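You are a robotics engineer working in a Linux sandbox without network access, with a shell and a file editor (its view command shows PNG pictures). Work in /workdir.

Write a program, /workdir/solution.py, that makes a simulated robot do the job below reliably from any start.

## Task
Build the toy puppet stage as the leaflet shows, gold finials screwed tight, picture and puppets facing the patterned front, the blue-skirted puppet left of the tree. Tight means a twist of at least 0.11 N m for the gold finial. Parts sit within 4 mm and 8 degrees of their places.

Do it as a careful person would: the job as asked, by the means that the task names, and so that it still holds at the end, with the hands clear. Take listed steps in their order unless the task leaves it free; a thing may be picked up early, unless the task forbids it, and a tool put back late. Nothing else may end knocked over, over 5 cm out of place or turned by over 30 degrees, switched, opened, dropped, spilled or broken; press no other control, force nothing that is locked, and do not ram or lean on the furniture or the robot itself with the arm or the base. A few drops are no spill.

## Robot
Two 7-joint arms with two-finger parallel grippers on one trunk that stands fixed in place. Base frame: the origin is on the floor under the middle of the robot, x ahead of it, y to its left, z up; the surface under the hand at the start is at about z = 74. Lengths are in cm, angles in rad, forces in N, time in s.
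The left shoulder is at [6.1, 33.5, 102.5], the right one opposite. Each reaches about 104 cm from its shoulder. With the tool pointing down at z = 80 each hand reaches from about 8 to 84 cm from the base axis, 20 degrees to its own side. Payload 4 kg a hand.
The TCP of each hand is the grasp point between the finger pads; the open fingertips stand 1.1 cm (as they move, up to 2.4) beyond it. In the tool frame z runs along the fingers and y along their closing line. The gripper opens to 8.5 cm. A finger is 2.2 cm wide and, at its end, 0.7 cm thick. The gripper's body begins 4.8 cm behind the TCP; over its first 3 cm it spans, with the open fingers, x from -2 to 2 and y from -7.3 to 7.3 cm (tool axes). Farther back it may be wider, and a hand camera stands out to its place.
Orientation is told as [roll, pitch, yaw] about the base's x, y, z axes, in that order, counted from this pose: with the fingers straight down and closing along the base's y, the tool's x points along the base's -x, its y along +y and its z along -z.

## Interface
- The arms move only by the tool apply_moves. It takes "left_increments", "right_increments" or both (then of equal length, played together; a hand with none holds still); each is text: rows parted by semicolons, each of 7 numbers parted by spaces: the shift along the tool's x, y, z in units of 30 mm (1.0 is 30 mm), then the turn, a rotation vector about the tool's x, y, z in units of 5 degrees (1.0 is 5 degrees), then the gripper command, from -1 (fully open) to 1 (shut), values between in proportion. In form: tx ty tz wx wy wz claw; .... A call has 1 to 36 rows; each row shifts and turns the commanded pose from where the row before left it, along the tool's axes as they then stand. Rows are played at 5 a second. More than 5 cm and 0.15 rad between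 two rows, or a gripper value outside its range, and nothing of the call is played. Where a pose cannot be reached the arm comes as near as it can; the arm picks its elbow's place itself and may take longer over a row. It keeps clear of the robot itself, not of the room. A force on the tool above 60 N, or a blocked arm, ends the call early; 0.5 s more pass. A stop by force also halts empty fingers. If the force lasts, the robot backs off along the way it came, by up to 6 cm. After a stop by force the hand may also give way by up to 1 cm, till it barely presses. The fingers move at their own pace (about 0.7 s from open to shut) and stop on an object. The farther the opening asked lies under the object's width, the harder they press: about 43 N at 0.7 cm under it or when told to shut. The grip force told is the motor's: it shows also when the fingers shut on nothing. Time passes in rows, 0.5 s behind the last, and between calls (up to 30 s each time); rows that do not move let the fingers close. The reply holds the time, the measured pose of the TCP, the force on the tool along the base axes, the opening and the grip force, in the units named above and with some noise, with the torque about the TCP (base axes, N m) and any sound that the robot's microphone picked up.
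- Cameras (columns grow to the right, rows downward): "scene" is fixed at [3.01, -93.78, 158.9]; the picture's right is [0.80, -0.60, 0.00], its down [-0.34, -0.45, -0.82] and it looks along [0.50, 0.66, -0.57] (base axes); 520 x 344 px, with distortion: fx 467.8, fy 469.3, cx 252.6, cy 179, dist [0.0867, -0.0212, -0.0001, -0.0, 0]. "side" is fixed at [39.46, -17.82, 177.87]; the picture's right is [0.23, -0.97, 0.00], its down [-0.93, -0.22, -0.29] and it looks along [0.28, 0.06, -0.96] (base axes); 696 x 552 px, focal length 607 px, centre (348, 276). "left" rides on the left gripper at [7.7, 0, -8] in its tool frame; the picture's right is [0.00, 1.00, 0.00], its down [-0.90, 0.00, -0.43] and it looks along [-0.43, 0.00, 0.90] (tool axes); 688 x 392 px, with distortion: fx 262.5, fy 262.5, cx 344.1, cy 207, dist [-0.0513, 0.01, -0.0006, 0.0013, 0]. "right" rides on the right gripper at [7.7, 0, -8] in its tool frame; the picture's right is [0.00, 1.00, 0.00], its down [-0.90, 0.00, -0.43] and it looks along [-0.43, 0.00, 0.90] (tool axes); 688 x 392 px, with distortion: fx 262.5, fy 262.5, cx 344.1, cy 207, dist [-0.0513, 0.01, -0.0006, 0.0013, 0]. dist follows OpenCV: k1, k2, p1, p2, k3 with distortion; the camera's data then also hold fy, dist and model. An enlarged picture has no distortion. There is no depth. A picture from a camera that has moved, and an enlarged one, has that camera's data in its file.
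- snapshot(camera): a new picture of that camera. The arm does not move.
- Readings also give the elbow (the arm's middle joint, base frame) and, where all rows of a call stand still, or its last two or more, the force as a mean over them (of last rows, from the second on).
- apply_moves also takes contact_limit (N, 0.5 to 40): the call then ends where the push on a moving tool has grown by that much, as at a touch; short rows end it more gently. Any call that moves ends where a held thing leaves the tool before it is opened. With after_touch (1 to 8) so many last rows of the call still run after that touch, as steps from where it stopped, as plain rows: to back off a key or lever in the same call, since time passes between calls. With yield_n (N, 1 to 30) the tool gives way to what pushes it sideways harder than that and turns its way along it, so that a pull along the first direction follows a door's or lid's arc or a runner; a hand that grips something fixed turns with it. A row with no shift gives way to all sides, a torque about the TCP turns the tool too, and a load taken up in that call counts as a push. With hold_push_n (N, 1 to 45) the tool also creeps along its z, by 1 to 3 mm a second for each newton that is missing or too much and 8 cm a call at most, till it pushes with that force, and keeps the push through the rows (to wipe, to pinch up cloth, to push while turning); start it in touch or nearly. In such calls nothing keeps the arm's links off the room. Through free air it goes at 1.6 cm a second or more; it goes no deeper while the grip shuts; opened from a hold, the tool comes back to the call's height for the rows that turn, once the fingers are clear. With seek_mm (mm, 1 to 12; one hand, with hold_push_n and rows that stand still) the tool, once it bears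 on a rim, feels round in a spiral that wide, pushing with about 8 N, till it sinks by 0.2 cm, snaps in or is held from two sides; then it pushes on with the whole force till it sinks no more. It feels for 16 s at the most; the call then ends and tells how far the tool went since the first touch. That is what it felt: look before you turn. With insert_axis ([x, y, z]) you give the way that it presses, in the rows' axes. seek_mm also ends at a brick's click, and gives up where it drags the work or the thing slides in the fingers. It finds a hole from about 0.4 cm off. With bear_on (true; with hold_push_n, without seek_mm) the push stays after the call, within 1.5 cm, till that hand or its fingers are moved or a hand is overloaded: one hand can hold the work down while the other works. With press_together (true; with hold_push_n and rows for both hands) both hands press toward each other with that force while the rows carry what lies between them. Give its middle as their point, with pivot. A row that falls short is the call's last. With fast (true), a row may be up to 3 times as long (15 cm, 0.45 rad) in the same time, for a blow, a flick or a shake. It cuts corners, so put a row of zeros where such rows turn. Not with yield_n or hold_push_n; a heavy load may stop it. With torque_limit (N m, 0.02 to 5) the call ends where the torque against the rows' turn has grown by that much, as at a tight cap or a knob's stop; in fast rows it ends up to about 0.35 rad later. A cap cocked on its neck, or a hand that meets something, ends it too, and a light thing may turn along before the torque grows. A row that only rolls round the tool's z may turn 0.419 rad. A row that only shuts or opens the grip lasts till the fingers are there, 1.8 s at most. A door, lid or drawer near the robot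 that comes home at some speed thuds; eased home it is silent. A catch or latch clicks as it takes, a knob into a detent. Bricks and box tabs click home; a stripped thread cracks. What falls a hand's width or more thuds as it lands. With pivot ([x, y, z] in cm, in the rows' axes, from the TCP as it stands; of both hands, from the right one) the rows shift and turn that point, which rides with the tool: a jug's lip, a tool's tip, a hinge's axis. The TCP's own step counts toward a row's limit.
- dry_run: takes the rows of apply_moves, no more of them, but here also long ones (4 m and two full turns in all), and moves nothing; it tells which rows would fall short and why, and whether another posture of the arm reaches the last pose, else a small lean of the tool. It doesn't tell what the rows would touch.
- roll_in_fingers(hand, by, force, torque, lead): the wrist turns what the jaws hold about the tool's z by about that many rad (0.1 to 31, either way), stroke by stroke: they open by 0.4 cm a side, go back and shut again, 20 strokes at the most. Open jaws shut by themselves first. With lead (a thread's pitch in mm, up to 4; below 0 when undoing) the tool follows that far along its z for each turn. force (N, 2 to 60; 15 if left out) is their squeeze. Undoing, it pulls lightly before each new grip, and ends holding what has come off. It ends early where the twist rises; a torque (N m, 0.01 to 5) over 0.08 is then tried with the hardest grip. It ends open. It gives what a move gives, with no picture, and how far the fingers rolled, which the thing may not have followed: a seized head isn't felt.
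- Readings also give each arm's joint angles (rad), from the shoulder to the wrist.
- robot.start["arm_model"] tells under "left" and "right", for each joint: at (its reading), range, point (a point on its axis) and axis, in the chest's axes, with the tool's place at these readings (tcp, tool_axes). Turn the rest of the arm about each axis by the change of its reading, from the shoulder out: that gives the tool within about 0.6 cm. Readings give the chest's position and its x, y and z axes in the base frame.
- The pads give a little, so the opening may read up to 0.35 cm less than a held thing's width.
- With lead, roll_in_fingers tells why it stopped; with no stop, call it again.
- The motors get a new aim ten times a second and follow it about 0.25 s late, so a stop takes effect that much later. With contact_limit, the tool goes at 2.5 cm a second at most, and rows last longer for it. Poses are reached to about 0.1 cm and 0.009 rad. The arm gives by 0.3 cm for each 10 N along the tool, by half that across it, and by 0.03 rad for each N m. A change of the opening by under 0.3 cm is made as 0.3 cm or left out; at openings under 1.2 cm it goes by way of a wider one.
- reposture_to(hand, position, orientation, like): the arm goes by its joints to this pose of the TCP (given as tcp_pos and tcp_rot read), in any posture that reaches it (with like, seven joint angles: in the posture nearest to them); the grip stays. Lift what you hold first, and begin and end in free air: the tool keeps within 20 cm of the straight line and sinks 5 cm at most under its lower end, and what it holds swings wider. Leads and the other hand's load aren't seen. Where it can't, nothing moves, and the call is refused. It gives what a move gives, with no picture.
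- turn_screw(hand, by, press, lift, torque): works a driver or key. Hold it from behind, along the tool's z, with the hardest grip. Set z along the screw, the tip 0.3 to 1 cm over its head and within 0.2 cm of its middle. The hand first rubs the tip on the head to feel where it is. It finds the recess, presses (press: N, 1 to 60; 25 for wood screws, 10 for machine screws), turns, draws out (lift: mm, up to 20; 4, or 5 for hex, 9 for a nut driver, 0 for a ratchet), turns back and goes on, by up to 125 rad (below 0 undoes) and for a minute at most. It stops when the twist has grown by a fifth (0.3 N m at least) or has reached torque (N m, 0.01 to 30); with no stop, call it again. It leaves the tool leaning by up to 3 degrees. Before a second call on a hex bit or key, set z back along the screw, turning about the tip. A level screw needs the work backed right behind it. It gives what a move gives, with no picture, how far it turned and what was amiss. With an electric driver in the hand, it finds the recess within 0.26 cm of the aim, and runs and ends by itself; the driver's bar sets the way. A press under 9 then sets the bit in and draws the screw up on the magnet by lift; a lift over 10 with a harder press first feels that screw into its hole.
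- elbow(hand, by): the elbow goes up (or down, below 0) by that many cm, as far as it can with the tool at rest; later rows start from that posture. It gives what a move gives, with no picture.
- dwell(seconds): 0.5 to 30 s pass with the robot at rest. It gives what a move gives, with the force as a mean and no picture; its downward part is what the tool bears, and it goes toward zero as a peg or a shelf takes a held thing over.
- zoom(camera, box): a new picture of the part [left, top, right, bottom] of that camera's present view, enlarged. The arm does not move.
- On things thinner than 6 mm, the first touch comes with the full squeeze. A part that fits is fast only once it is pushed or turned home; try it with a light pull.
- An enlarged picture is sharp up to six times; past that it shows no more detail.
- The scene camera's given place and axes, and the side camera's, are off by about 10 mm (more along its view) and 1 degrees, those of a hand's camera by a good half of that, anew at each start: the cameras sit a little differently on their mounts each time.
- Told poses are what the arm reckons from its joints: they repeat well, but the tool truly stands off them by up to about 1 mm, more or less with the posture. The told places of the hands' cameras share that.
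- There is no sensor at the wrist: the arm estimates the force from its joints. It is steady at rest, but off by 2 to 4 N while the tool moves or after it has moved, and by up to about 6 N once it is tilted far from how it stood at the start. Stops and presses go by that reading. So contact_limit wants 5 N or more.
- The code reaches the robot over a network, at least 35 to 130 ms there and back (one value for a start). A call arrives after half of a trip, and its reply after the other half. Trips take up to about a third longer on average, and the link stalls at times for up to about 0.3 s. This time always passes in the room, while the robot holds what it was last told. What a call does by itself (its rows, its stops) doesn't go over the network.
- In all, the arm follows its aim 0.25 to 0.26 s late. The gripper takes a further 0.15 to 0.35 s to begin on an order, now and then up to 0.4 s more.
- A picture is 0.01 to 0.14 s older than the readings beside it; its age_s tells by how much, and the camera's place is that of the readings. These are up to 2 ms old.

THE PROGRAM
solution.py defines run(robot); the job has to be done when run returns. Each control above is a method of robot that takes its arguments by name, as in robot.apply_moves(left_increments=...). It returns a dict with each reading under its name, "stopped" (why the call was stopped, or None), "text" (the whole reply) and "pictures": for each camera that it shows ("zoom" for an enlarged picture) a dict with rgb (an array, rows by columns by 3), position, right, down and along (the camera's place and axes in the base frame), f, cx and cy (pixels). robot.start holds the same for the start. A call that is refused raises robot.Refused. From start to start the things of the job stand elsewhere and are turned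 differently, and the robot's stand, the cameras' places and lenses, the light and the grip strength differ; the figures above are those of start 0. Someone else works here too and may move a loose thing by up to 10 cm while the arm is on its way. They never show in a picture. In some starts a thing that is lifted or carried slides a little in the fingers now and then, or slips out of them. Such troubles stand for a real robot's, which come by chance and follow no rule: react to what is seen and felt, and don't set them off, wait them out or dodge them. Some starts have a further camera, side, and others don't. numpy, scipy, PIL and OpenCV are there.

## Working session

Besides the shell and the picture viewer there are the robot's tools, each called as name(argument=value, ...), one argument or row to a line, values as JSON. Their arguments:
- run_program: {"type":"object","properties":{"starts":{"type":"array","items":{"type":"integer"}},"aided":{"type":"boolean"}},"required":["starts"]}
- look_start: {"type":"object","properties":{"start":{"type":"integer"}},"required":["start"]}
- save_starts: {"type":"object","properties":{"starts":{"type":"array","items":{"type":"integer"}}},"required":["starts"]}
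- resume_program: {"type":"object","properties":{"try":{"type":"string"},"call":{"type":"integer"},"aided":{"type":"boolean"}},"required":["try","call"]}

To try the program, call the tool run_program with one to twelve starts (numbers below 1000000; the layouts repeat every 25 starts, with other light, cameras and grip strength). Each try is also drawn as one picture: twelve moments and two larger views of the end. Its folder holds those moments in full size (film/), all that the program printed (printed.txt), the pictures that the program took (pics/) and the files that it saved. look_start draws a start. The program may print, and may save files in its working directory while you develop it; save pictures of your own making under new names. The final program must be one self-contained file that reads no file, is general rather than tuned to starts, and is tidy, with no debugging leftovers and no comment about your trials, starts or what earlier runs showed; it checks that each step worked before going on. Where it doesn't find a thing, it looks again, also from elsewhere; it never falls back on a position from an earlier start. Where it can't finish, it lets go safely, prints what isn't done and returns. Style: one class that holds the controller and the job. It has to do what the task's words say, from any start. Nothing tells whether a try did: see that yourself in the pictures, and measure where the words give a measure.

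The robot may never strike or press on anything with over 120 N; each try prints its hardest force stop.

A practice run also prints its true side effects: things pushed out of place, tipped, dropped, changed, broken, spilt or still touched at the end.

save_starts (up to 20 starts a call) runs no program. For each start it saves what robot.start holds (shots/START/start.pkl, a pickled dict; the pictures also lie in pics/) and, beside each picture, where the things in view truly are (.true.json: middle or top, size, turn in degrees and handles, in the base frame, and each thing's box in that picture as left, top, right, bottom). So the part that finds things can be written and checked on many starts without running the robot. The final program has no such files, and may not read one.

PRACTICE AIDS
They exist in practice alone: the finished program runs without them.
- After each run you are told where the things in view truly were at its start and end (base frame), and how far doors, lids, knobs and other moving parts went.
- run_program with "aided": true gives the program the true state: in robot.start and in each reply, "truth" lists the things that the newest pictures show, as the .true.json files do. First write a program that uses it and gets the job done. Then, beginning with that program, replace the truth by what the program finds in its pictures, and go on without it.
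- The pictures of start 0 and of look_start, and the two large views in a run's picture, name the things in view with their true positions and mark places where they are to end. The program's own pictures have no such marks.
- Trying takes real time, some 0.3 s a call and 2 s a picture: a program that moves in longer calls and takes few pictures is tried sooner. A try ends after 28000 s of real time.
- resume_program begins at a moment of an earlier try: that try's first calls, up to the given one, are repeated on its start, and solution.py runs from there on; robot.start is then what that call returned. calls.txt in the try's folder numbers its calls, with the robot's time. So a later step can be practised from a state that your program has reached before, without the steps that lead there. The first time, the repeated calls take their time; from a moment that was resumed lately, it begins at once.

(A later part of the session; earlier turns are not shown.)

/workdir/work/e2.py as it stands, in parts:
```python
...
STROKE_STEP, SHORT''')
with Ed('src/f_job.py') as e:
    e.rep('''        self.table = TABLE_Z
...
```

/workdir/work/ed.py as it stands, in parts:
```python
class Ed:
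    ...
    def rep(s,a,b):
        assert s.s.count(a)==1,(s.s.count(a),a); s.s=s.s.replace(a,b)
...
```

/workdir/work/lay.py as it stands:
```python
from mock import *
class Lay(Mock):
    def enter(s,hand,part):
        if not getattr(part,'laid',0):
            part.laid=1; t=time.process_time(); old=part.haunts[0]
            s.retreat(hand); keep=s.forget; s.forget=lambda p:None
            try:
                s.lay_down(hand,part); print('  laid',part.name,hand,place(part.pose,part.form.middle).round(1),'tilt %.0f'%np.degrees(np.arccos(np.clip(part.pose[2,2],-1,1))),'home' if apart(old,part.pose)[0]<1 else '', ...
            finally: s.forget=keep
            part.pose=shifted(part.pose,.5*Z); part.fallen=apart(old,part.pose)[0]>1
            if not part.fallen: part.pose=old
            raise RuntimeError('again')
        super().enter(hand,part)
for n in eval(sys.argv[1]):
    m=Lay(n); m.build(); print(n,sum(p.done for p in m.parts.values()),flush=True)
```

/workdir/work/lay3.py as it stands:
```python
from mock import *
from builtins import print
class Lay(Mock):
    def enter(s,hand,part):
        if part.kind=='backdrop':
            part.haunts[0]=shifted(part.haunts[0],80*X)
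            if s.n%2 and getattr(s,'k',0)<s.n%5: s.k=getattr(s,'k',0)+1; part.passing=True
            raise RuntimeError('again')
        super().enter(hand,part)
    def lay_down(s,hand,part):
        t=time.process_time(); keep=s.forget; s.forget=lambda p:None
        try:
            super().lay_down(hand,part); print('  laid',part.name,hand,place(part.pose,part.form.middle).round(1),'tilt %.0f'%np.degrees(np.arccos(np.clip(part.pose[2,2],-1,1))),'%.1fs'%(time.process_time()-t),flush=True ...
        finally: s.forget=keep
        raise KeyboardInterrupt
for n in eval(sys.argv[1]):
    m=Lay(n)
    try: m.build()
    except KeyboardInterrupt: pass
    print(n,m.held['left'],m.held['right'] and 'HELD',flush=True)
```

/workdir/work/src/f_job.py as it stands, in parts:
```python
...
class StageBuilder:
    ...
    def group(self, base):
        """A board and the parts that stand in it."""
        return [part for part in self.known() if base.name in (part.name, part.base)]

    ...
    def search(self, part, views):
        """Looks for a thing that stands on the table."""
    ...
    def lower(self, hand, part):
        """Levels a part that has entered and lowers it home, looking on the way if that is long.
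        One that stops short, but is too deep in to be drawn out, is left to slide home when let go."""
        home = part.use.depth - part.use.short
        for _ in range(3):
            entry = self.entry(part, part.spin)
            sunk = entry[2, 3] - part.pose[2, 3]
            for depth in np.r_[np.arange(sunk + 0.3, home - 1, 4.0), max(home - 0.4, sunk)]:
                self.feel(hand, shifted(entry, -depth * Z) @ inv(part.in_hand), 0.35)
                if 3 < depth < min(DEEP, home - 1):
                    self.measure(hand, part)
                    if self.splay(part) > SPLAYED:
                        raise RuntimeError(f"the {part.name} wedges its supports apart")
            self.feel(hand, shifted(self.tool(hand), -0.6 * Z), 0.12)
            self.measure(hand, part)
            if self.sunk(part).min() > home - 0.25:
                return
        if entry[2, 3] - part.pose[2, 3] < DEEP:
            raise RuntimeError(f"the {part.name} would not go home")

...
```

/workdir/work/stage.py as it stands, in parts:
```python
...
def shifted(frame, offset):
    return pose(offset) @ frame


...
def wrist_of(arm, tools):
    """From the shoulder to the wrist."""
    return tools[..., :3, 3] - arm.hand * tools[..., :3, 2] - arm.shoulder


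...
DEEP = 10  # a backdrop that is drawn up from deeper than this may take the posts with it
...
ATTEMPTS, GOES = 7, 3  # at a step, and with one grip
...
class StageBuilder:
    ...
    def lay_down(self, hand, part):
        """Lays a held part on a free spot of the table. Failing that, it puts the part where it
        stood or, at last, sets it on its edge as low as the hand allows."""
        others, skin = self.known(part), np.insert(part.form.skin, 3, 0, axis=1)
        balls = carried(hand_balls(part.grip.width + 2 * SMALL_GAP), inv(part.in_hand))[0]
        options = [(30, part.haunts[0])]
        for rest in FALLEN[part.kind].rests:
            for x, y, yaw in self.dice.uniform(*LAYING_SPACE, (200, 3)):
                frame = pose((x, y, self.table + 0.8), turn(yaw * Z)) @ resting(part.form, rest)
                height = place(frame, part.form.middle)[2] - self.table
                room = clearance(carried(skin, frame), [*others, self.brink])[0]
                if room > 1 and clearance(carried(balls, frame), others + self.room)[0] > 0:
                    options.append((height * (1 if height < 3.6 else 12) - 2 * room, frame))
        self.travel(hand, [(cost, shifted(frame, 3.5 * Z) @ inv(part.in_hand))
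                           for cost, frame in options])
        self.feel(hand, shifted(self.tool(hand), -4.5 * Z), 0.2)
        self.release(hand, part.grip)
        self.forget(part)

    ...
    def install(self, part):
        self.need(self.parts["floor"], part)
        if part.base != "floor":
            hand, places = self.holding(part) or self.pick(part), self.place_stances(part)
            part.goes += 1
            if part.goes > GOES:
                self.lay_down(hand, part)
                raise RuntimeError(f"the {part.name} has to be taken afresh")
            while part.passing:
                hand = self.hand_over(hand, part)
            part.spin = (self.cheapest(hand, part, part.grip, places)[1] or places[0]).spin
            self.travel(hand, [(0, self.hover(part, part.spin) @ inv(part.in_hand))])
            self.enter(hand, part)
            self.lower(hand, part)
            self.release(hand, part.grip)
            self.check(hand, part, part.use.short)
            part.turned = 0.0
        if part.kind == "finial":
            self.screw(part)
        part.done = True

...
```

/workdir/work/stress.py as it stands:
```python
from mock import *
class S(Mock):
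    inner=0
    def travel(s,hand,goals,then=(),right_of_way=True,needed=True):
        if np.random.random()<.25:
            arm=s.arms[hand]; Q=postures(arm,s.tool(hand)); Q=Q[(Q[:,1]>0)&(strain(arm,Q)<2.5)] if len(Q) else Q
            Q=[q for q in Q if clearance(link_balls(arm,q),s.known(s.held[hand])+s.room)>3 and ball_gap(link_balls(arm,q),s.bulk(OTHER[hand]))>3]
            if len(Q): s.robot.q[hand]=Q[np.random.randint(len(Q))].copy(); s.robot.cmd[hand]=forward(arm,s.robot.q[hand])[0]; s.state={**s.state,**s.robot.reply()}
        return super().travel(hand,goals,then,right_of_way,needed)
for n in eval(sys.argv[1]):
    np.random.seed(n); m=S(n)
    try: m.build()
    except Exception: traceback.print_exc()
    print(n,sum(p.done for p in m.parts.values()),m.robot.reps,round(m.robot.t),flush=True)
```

```bash
cd /workdir/work; export OMP_NUM_THREADS=1 OPENBLAS_NUM_THREADS=1; python3 - <<'EOF'
from ed import *
with Ed('src/f_job.py') as e:
    e.rep("if 3 < depth < min(DEEP, home - 1):","if 3 < depth < DEEP:")
EOF
sh mk.sh; python3 - <<'EOF'
import glob,re,collections,numpy as np
D=collections.defaultdict(list)
for f in sorted(glob.glob('/workdir/runs/0[3-5]*/log.txt')):
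    cur=None
    for l in open(f):
        m=re.search(r' enter (left|right) (.*)',l)
        if m: cur=m.group(2).strip()
        m=re.search(r'fit/measure (.*?): fit ([\d.]+) seen (\d+)',l)
        if m and m.group(1)!=cur: D[cur and cur.split()[-1],m.group(1).split()[-1]].append(((float(m.group(2))*int(m.group(3))+1.5)/(int(m.group(3))+3),f.split('/')[-2]))
for k,v in D.items():
    v.sort(); print(k,len(v),[(round(a,2),b) for a,b in v[:3]],'median %.2f'%v[len(v)//2][0])
EOF
(python3 lay.py "[0,7,12]" > m0.txt & python3 lay.py "[3,16,21]" > m1.txt; wait); grep -v "TROUBLE again" m0.txt m1.txt | cut -c1-200
```

```text
(None, 'post') 17 [(0.71, '030_start11'), (0.73, '030_start14'), (0.73, '034_start228')] median 0.76
(None, 'floor') 17 [(0.81, '030_start16'), (0.84, '030_start18'), (0.85, '030_start14')] median 0.86
('post', 'floor') 571 [(0.71, '030_start16'), (0.72, '050_start701'), (0.73, '030_start16')] median 0.84
('post', 'post') 32 [(0.67, '031_start21'), (0.68, '030_start14'), (0.69, '031_start24')] median 0.76
('post', 'backdrop') 16 [(0.75, '030_start16'), (0.76, '031_start21'), (0.77, '030_start11')] median 0.80
('backdrop', 'floor') 450 [(0.73, '030_start16'), (0.73, '030_start10'), (0.76, '030_start17')] median 0.84
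('backdrop', 'post') 900 [(0.42, '031_start24'), (0.43, '056_start820'), (0.46, '031_start19')] median 0.75
('backdrop', 'gable') 14 [(0.77, '031_start21'), (0.77, '031_start20'), (0.77, '034_start228')] median 0.79
('gable', 'floor') 404 [(0.48, '050_start706'), (0.48, '050_start706'), (0.48, '050_start706')] median 0.82
('gable', 'post') 796 [(0.35, '050_start710'), (0.36, '050_start706'), (0.36, '050_start706')] median 0.70
('gable', 'finial') 12 [(0.63, '030_start10'), (0.67, '030_start11'), (0.68, '030_start16')] median 0.71
('finial', 'floor') 272 [(0.48, '039_start303'), (0.5, '030_start14'), (0.5, '030_start14')] median 0.71
('finial', 'post') 260 [(0.5, '030_start14'), (0.51, '039_start316'), (0.52, '039_start316')] median 0.65
('finial', 'finial') 12 [(0.74, '031_start20'), (0.74, '030_start11'), (0.75, '030_start10')] median 0.76
('finial', 'trestle') 12 [(0.69, '030_start15'), (0.7, '030_start11'), (0.7, '030_start14')] median 0.73
('trestle', 'floor') 573 [(0.37, '050_start701'), (0.4, '050_start701'), (0.47, '050_start701')] median 0.77
('trestle', 'trestle') 19 [(0.45, '031_start22'), (0.61, '031_start21'), (0.61, '030_start11')] median 0.68
('trestle', 'trunk') 7 [(0.71, '030_start11'), (0.75, '031_start19'), (0.77, '031_start20')] median 0.78
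('trunk', 'floor') 288 [(0.44, '039_start304'), (0.46, '037_start12'), (0.47, '040_start417')] median 0.76
('trunk', 'trestle') 562 [(0.09, '039_start304'), (0.11, '039_start304'), (0.11, '039_start304')] median 0.66
('trunk', 'tree') 7 [(0.81, '031_start21'), (0.83, '031_start22'), (0.83, '031_start20')] median 0.83
('tree', 'floor') 116 [(0.65, '037_start105'), (0.68, '037_start105'), (0.69, '037_start105')] median 0.79
('tree', 'trunk') 116 [(0.23, '039_start304'), (0.23, '039_start304'), (0.25, '039_start304')] median 0.78
('tree', 'puppet') 7 [(0.59, '030_start11'), (0.61, '031_start19'), (0.61, '031_start22')] median 0.61
('puppet', 'floor') 233 [(0.64, '040_start422'), (0.65, '031_start19'), (0.65, '040_start421')] median 0.76
('puppet', 'trunk') 233 [(0.2, '039_start304'), (0.26, '039_start304'), (0.27, '039_start304')] median 0.76
('puppet', 'puppet') 7 [(0.59, '031_start21'), (0.61, '031_start19'), (0.61, '031_start22')] median 0.61
m0.txt:  laid right post left [82.7 16.5 83.2] tilt 0  1.3s
m0.txt:  laid left post left [56.5 17.4 74.8] tilt 90  1.1s
m0.txt:  laid backdrop right [ 73.  -47.1  80.8] tilt 0  1.2s
m0.txt:   !! falls short right [ 0.806  1.325 -0.047  0.233  0.012  1.237  0.099]
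m0.txt:   !! falls short right [ 0.806  1.331 -0.048  0.257  0.012  1.207  0.1  ]
m0.txt:  laid gable right [55.1  1.  76.5] tilt 0  0.9s
m0.txt:  laid right finial right [ 54.4 -44.   75.2] tilt 0  0.7s
m0.txt:  laid left finial left [60.7 24.8 75.2] tilt 0  0.6s
m0.txt:  laid right trestle left [57.4 13.2 76. ] tilt 90  1.2s
m0.txt:  laid left trestle left [61.7 29.1 76. ] tilt 90  1.2s
m0.txt:  laid trunk right [ 53.4 -29.4  75.2] tilt 0  1.6s
m0.txt:  laid tree right [ 64.3 -36.2  79. ] tilt 0  0.4s
m0.txt:  laid blue puppet right [ 61.  -52.9  78.7] tilt 0  1.5s
m0.txt:  laid red puppet right [ 62.6 -44.5  78.7] tilt 0  1.2s
m0.txt:0 13
m0.txt:  laid right post left [55.3 19.7 74.8] tilt 90  1.2s
m0.txt:  laid left post left [56.5 11.3 74.8] tilt 90  0.8s
m0.txt:  laid backdrop right [ 71.6 -44.5  80.8] tilt 0 home 1.0s
m0.txt:  laid gable right [54.1  3.5 76.5] tilt 0  0.7s
m0.txt:  laid right finial right [ 54.5 -10.9  75.2] tilt 0  0.5s
m0.txt:  laid left finial left [60.7 24.8 75.2] tilt 0  0.5s
m0.txt:  laid right trestle left [64.1 29.  76. ] tilt 90  1.1s
m0.txt:  laid left trestle left [60.3 18.  76. ] tilt 90  0.9s
m0.txt:  laid trunk right [56.3  5.1 75.2] tilt 0  1.2s
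m0.txt:  laid tree right [ 59.1 -38.1  79. ] tilt 0  0.5s
m0.txt:  laid blue puppet right [ 63.  -54.7  78.7] tilt 0  1.5s
m0.txt:  laid red puppet right [ 61.1 -46.4  78.7] tilt 0  1.3s
m0.txt:7 13
m0.txt:  laid right post left [59.7 22.4 74.8] tilt 90  1.0s
m0.txt:  laid left post left [54.6 13.  74.8] tilt 90  0.7s
m0.txt:   !! falls short right [-0.286  1.252  0.228  0.2    2.581 -1.782 -1.35 ]
m0.txt:   !! falls short right [-0.297  1.325  0.225  0.15   2.57  -1.835 -1.393]
m0.txt:   !! falls short right [-0.297  1.248  0.081  0.205 -0.421  1.771  1.777]
m0.txt:   !! falls short right [-0.301  1.322  0.081  0.15  -0.429  1.824  1.75 ]
m0.txt:   TROUBLE the right hand has no clear way travel<lay_down<enter<install<persist
m0.txt:  laid gable right [ 52.  -44.5  76.5] tilt 0  0.6s
m0.txt:  laid right finial right [ 54.4 -44.   75.2] tilt 0  0.6s
m0.txt:  laid left finial left [60.7 24.8 75.3] tilt 0  0.6s
m0.txt:  laid right trestle left [57.4 13.2 76. ] tilt 90  1.1s
m0.txt:  laid left trestle left [61.7 29.1 76. ] tilt 90  1.1s
m0.txt:  laid trunk right [ 53.4 -29.4  75.2] tilt 0  1.4s
m0.txt:  laid tree right [ 66.1 -37.9  79. ] tilt 0  0.3s
m0.txt:  laid blue puppet right [ 65.2 -54.9  78.7] tilt 0  1.2s
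m0.txt:  laid red puppet right [ 65.7 -46.4  78.7] tilt 0  1.0s
m0.txt:12 13
m1.txt:  laid right post left [51.9 -1.6 74.8] tilt 90  1.3s
m1.txt:  laid left post left [ 56.1 -30.4  74.8] tilt 90  1.0s
m1.txt:  laid backdrop right [ 73.3 -47.   80.8] tilt 0 home 1.2s
m1.txt:  laid gable right [ 55.5 -20.   76.5] tilt 0  0.7s
m1.txt:  laid right finial right [ 54.4 -44.   75.2] tilt 0  0.6s
m1.txt:  laid left finial left [60.7 24.8 75.2] tilt 0  0.6s
m1.txt:  laid right trestle left [57.4 13.2 76. ] tilt 90  1.1s
m1.txt:  laid left trestle left [70.4 26.1 76.5] tilt 0  1.1s
m1.txt:  laid trunk right [56.3  5.1 75.2] tilt 0  1.6s
m1.txt:  laid tree right [ 62.5 -38.2  79. ] tilt 0  0.5s
m1.txt:  laid blue puppet right [ 62.8 -55.2  78.7] tilt 0  1.6s
m1.txt:  laid red puppet right [ 62.6 -46.7  78.7] tilt 0  1.2s
m1.txt:3 13
m1.txt:  laid right post left [53.8  5.4 74.8] tilt 90  1.3s
m1.txt:  laid left post left [ 53.8 -20.7  74.8] tilt 90  0.8s
m1.txt:  laid backdrop right [ 66.7 -47.1  80.8] tilt 0  0.9s
m1.txt:  laid gable right [ 53.8 -10.5  76.5] tilt 0  0.5s
m1.txt:  laid right finial right [53.6 -6.8 75.2] tilt 0  0.5s
m1.txt:  laid left finial left [60.7 24.8 75.2] tilt 0  0.5s
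m1.txt:  laid right trestle left [57.4 13.2 76. ] tilt 90  0.9s
m1.txt:  laid left trestle left [70.3 23.2 76.5] tilt 0  0.9s
m1.txt:  laid trunk right [56.3  5.1 75.2] tilt 0  1.3s
m1.txt:  laid tree right [ 58.5 -35.8  79. ] tilt 0  0.5s
m1.txt:  laid blue puppet right [ 54.4 -52.3  78.7] tilt 0  1.2s
m1.txt:  laid red puppet right [ 56.4 -44.1  78.7] tilt 0  1.1s
m1.txt:16 13
m1.txt:  laid right post left [76.8  9.  83.2] tilt 0  1.0s
m1.txt:  laid left post left [82.4 17.3 83.2] tilt 0  0.8s
m1.txt:  laid backdrop right [ 68.6 -47.9  80.8] tilt 0  1.0s
m1.txt:  laid gable right [ 51.  -41.3  76.5] tilt 0  0.5s
m1.txt:  laid right finial right [ 55.1 -29.3  75.2] tilt 0  0.5s
m1.txt:  laid left finial left [60.7 24.8 75.2] tilt 0 home 0.6s
m1.txt:  laid right trestle left [64.1 29.  76. ] tilt 90  1.0s
m1.txt:  laid left trestle left [74.1 22.9 76.5] tilt 0  0.9s
m1.txt:  laid trunk right [56.3  5.1 75.2] tilt 0  1.4s
m1.txt:  laid tree right [ 64.1 -34.6  79. ] tilt 0  0.4s
m1.txt:  laid blue puppet right [ 55.3 -49.2  78.7] tilt 0  1.7s
m1.txt:  laid red puppet right [ 59.7 -41.9  78.7] tilt 0  1.2s
m1.txt:21 13
```

```bash
cd /workdir/work; export OMP_NUM_THREADS=1 OPENBLAS_NUM_THREADS=1; cat ../runs/039_start304/printed.txt | head -20; grep -n "install\|TROUBLE\|check \|TRUTH" ../runs/039_start304/log.txt | cut -c1-200 | tail -32; grep -n "def within_reach" -A10 src/d_arm.py; grep -n "reach=" -B3 -A3 src/d_arm.py
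```

```text
RESULT right post True
RESULT left post True
RESULT backdrop True
RESULT gable True
RESULT right trestle True
346 the left trestle slipped out of the fingers
434 not found: left trestle
RESULT left trestle True
530 the trunk slipped out of the fingers
641 the trunk would not go home
718 the trunk would not go home
826 the trunk would not go home
RESULT trunk True
RESULT tree True
954 the blue puppet slipped out of the fingers
RESULT blue puppet True
1077 the red puppet slipped out of the fingers
1180 not found: red puppet
1291 not found: red puppet
1394 not found: red puppet
836:902 1126.8    fit/check trunk: fit 0.35 seen 107 moved [ 0.14 -0.25 -0.08] [-1.  -3.7  0.8] err [-0.1  -0.08  1.69] yaw -0 tilt 4/0
837:902 1126.8    fit/check floor: fit 0.82 seen 100 moved [0.02 0.06 0.01] [0.  0.1 0.1] err [-0.1   0.15  0.08] yaw -0 tilt 0/0
838:902 1126.8    fit/check right trestle: fit 0.10 seen 34 moved [0.03 0.05 0.01] [0.  0.1 0.1] err [-5.97  6.24 -0.89] yaw 8 tilt 0/90
839:902 1126.8    fit/check left trestle: fit 0.12 seen 81 moved [0.04 0.03 0.02] [0.5 0.7 0.2] err [7.39 2.27 3.04] yaw 62 tilt 1/90
840:902 1126.8   check right trunk sunk [2.63 2.43]off (array([ 0.23, -0.3 , -0.27]), array([-0.5, -3.4,  0.9]))
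842:902 1126.8  install tree
878:940 1165.2    TRUTH leaf-shaped tree [64.0, -10.6, 83.0] -100.0 0
879:942 1165.2    fit/check tree: fit 0.60 seen 50 moved [ 0.24 -0.28 -1.66] [ 0.2 -0.7  0.6] err [-0.13  0.16  0.27] yaw 1 tilt 1/0
880:942 1165.2    fit/check floor: fit 0.74 seen 40 moved [-0.01 -0.02  0.01] [-0. -0.  0.] err [-0.17  0.19  0.14] yaw -0 tilt 0/0
881:942 1165.2    fit/check trunk: fit 0.26 seen 80 moved [-0.01 -0.03  0.01] [-0.3  0.1  0.5] err [-0.31  0.27  2.04] yaw -1 tilt 3/0
882:942 1165.2   check right tree sunk [3.55]off (array([ 0.26, -0.17, -1.77]), array([ 0.4, -0.2,  0.3]))
884:942 1165.2  install blue puppet
893:954 1187.8  TROUBLE the blue puppet slipped out of the fingers call<call<drive<travel<install<persist
900:972 1224.2   TRUTH blue-skirted little puppet [46.8, -47.2, 75.3] 178.0 93
915:996 1247.8       TRUTH black locking peg [49.2, -98.2, 76.7] -99.0 0
917:996 1247.8  install blue puppet
972:1063 1372.3    TRUTH blue-skirted little puppet [64.9, -5.1, 82.7] -102.0 0
973:1064 1372.3    fit/check blue puppet: fit 0.36 seen 51 moved [ 0.2  -0.03 -0.28] [ 0.5  0.6 -1.2] err [0.06 0.27 1.59] yaw 2 tilt 2/0
974:1064 1372.3    fit/check floor: fit 0.83 seen 17 moved [-0.03 -0.1  -0.  ] [-0.   0.  -0.1] err [-0.01 -0.09  0.12] yaw 0 tilt 0/0
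975:1064 1372.3    fit/check trunk: fit 0.33 seen 46 moved [ 0.02 -0.12 -0.01] [-0.6  0.5 -1.9] err [-0.01 -0.06  1.95] yaw -1 tilt 4/0
976:1064 1372.3   check left blue puppet sunk [1.82]off (array([ 0.16,  0.15, -0.43]), array([ 0.7,  1.4, -1.5]))
978:1064 1372.3  install red puppet
988:1077 1392.9  TROUBLE the red puppet slipped out of the fingers call<call<drive<travel<install<persist
994:1084 1413.4   TRUTH red-faced little puppet [60.2, -37.7, 77.4] -24.0 93
1057:1180 1642.5  install red puppet
1058:1180 1642.5  TROUBLE not found: red puppet need<install<persist
1125:1291 1881.7  install red puppet
1126:1291 1881.7  TROUBLE not found: red puppet need<install<persist
1192:1394 2129.1  install red puppet
1193:1394 2129.1  TROUBLE not found: red puppet need<install<persist
1253:1491 2358.3  install red puppet
1254:1491 2358.3  TROUBLE not found: red puppet need<install<persist
68:def within_reach(arm, tool):
69-    """The pose, drawn level toward the shoulder if the arm is too short for it."""
70-    wrist = wrist_of(arm, tool)
71-    spare = np.sqrt(max((arm.reach - 0.1) ** 2 - wrist[2] ** 2, 0)) - norm(wrist[:2])
72-    return shifted(tool, min(spare, 0) * unit(wrist * (1, 1, 0)))
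73-
74-
75-def leant_back(arm, tool):
76-    """The pose, tilted about the TCP toward the shoulder if the arm is too short for it."""
77-    pull = within_reach(arm, tool)[:3, 3] - tool[:3, 3]
78-    return within_reach(arm, about(tool[:3, 3], np.cross(pull, tool[:3, 2]) / arm.hand) @ tool)
```

```bash
cd /workdir/work; export OMP_NUM_THREADS=1 OPENBLAS_NUM_THREADS=1; python3 - <<'EOF'
from ed import *
with Ed('src/f_job.py') as e:
    e.rep('''        options = [(30, part.haunts[0])]
''','''        arm, origin = self.arms[hand], part.haunts[0]
        span = norm(wrist_of(arm, shifted(origin, -Z) @ inv(part.in_hand)))
        options = [(30, origin)] if span < arm.reach - 0.3 else []
''')
EOF
sh mk.sh; awk 'length>104' stage.py; grep -n "def lay_down" -A24 stage.py; sed -e 's/^            part.haunts\[0\]=shifted.*$/            pass/' -e 's/^            if s.n%2.*$//' lay3.py > lay4.py; (python3 lay4.py "[12,0,2,4,6,8,10]" > m0.txt & python3 lay4.py "[1,3,5,7,9,11,21]" > m1.txt; wait); grep -v "TROUBLE again" m0.txt m1.txt | cut -c1-200; python3 -m pyflakes stage.py 2>&1 | head; diff final_055.py stage.py
```

```text
2196:    def lay_down(self, hand, part):
2197-        """Lays a held part on a free spot of the table. Failing that, it puts the part where it
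2198-        stood or, at last, sets it on its edge as low as the hand allows."""
2199-        others, skin = self.known(part), np.insert(part.form.skin, 3, 0, axis=1)
2200-        balls = carried(hand_balls(part.grip.width + 2 * SMALL_GAP), inv(part.in_hand))[0]
2201-        arm, origin = self.arms[hand], part.haunts[0]
2202-        span = norm(wrist_of(arm, shifted(origin, -Z) @ inv(part.in_hand)))
2203-        options = [(30, origin)] if span < arm.reach - 0.3 else []
2204-        for rest in FALLEN[part.kind].rests:
2205-            for x, y, yaw in self.dice.uniform(*LAYING_SPACE, (200, 3)):
2206-                frame = pose((x, y, self.table + 0.8), turn(yaw * Z)) @ resting(part.form, rest)
2207-                height = place(frame, part.form.middle)[2] - self.table
2208-                room = clearance(carried(skin, frame), [*others, self.brink])[0]
2209-                if room > 1 and clearance(carried(balls, frame), others + self.room)[0] > 0:
2210-                    options.append((height * (1 if height < 3.6 else 12) - 2 * room, frame))
2211-        self.travel(hand, [(cost, shifted(frame, 3.5 * Z) @ inv(part.in_hand))
2212-                           for cost, frame in options])
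2213-        self.feel(hand, shifted(self.tool(hand), -4.5 * Z), 0.2)
2214-        self.release(hand, part.grip)
2215-        self.forget(part)
2216-
2217-    def check(self, hand, part, short=0.0):
2218-        """Makes sure that a part which has been let go sits in its place, or `short` above it."""
2219-        floor = self.parts["floor"]
2220-        for tip in (None, 0):
m0.txt:  laid backdrop right [ 51.6 -20.9  78.8] tilt 50 0.9s
m0.txt:12 None None
m0.txt:  laid backdrop right [ 73.  -47.1  80.8] tilt 0 0.9s
m0.txt:0 None None
m0.txt:  laid backdrop right [ 70.6 -47.9  80.8] tilt 0 0.9s
m0.txt:2 None None
m0.txt:  laid backdrop right [ 67.6 -46.8  80.8] tilt 0 0.9s
m0.txt:4 None None
m0.txt:  laid backdrop right [ 70.6 -47.9  80.8] tilt 0 0.9s
m0.txt:6 None None
m0.txt:  laid backdrop right [ 67.2 -39.4  80.8] tilt 0 0.8s
m0.txt:8 None None
m0.txt:  laid backdrop right [ 70.8 -46.7  80.8] tilt 0 0.9s
m0.txt:10 None None
m1.txt:  laid backdrop right [ 67.9 -43.5  80.8] tilt 0 0.8s
m1.txt:1 None None
m1.txt:  laid backdrop right [ 73.3 -47.   80.8] tilt 0 0.9s
m1.txt:3 None None
m1.txt:  laid backdrop right [ 68.3 -44.5  80.8] tilt 0 0.9s
m1.txt:5 None None
m1.txt:  laid backdrop right [ 71.6 -44.5  80.8] tilt 0 0.9s
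m1.txt:7 None None
m1.txt:  laid backdrop right [ 71.7 -46.7  80.8] tilt 0 0.9s
m1.txt:9 None None
m1.txt:  laid backdrop right [ 73.6 -45.   80.8] tilt 0 0.9s
m1.txt:11 None None
m1.txt:  laid backdrop right [ 68.6 -47.9  80.8] tilt 0 0.9s
m1.txt:21 None None
python3.13: No module named pyflakes
1127c1127
< TABLE_FRONT = 44  # the least x at which a thing lies safely on the table
---
> BRINK = block((-80, -21.5), 150, (-10, 30))  # the table's front edge and all beyond it
1146a1147,1148
> SPLAYED = 0.5  # the posts part by more than this when the backdrop rides beside a groove
> DEEP = 10  # a backdrop that is drawn up from deeper than this may take the posts with it
1177c1179
<         self.table = TABLE_Z
---
>         self.table, self.brink = TABLE_Z, None
1728c1730
<         self.room = [self.keep_out(corners, foot) for corners in (TABLE, *ROOM)]
---
>         self.brink, *self.room = (self.keep_out(corners, foot) for corners in (BRINK, TABLE, *ROOM))
1929c1931,1932
<             gaps = clearance(skin + np.insert(shifts[1:, None], 3, 0, axis=2), self.known(part))
---
>             gaps = clearance(skin + np.insert(shifts[1:, None], 3, 0, axis=2),
>                              [*self.known(part), self.brink])
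1931c1934
<             if skin[:, 0].min() + shifts[-1, 0] > TABLE_FRONT and gaps.min() > -0.3 and not rolls:
---
>             if gaps.min() > -0.3 and not rolls:
2044,2045c2047,2049
<             if (not moves_left or len(wholes) > 1 and doubt(sights) < CROSSED
<                     or not self.watch(observer, self.junctions(part)[tip], sights, len(wholes) == 1)):
---
>             unseen = not any(view.junction == tip and view.hand == observer for view in details)
>             if (not moves_left or not unseen and doubt(sights) < CROSSED
>                     or not self.watch(observer, self.junctions(part)[tip], sights, unseen)):
2100a2105,2108
>         for support in (self.parts[name] for name in part.supports):
>             support.done = borne_out([support]) > 0.2
>             if not support.done:
>                 raise RuntimeError(f"the {support.name} is not where it was")
2106a2115,2118
>     def splay(self, part):
>         """How much farther apart than they should the supports of a part stand."""
>         return norm(np.ptp(self.mouths(part), axis=0)) - norm(np.ptp(part.use.mouths, axis=0))
> 
2147c2159,2160
<         """Levels a part that has entered and lowers it home."""
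---
>         """Levels a part that has entered and lowers it home, looking on the way if that is long.
>         One that stops short, but is too deep in to be drawn out, is left to slide home when let go."""
2153a2167,2170
>                 if 3 < depth < DEEP:
>                     self.measure(hand, part)
>                     if self.splay(part) > SPLAYED:
>                         raise RuntimeError(f"the {part.name} wedges its supports apart")
2158c2175,2176
<         raise RuntimeError(f"the {part.name} would not go home")
---
>         if entry[2, 3] - part.pose[2, 3] < DEEP:
>             raise RuntimeError(f"the {part.name} would not go home")
2179c2197,2198
<         """Lays a held part on a free spot of the table or, failing that, puts it where it stood."""
---
>         """Lays a held part on a free spot of the table. Failing that, it puts the part where it
>         stood or, at last, sets it on its edge as low as the hand allows."""
2182c2201,2203
<         options = [(30, part.haunts[0])]
---
>         arm, origin = self.arms[hand], part.haunts[0]
>         span = norm(wrist_of(arm, shifted(origin, -Z) @ inv(part.in_hand)))
>         options = [(30, origin)] if span < arm.reach - 0.3 else []
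2187,2190c2208,2210
<                 room = clearance(carried(skin, frame), others)[0]
<                 if (height < 3.6 and room > 1
<                         and clearance(carried(balls, frame), others + self.room)[0] > 0):
<                     options.append((height - 2 * room, frame))
---
>                 room = clearance(carried(skin, frame), [*others, self.brink])[0]
>                 if room > 1 and clearance(carried(balls, frame), others + self.room)[0] > 0:
>                     options.append((height * (1 if height < 3.6 else 12) - 2 * room, frame))
```

```bash
cd /workdir/work; export OMP_NUM_THREADS=1 OPENBLAS_NUM_THREADS=1; python3 - <<'EOF'
from ed import *
with Ed('src/f_job.py') as e:
    e.rep('''            if part.goes > GOES:
''','''            if part.goes > GOES and part.kind != "backdrop":  # lying flat, it offers no grip
''')
EOF
sh mk.sh; awk 'length>104' stage.py; (python3 mock.py "[12]" > m0.txt & python3 stress.py "[1024]" > m1.txt; wait); cat m0.txt m1.txt; cp stage.py ../solution.py; cp stage.py final_057.py; cp -r src src_057; python3 -c "
import ast,sys; t=ast.parse(open('/workdir/solution.py').read()); print([n.name for n in t.body if isinstance(n,ast.ClassDef)])"; grep -n "^import\|^from" ../solution.py
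```

```text
12 sim 1124 s, calls 426 pics 287 cpu 19 strain 3.3 elbows 7 reps 0 13  
1024 13 28 1538
['StageBuilder']
9:import contextlib
10:import itertools
11:from types import SimpleNamespace as Record
13:import cv2
14:import numpy as np
15:from numpy.linalg import inv, norm
16:from scipy.spatial import ConvexHull
17:from scipy.spatial.transform import Rotation
```

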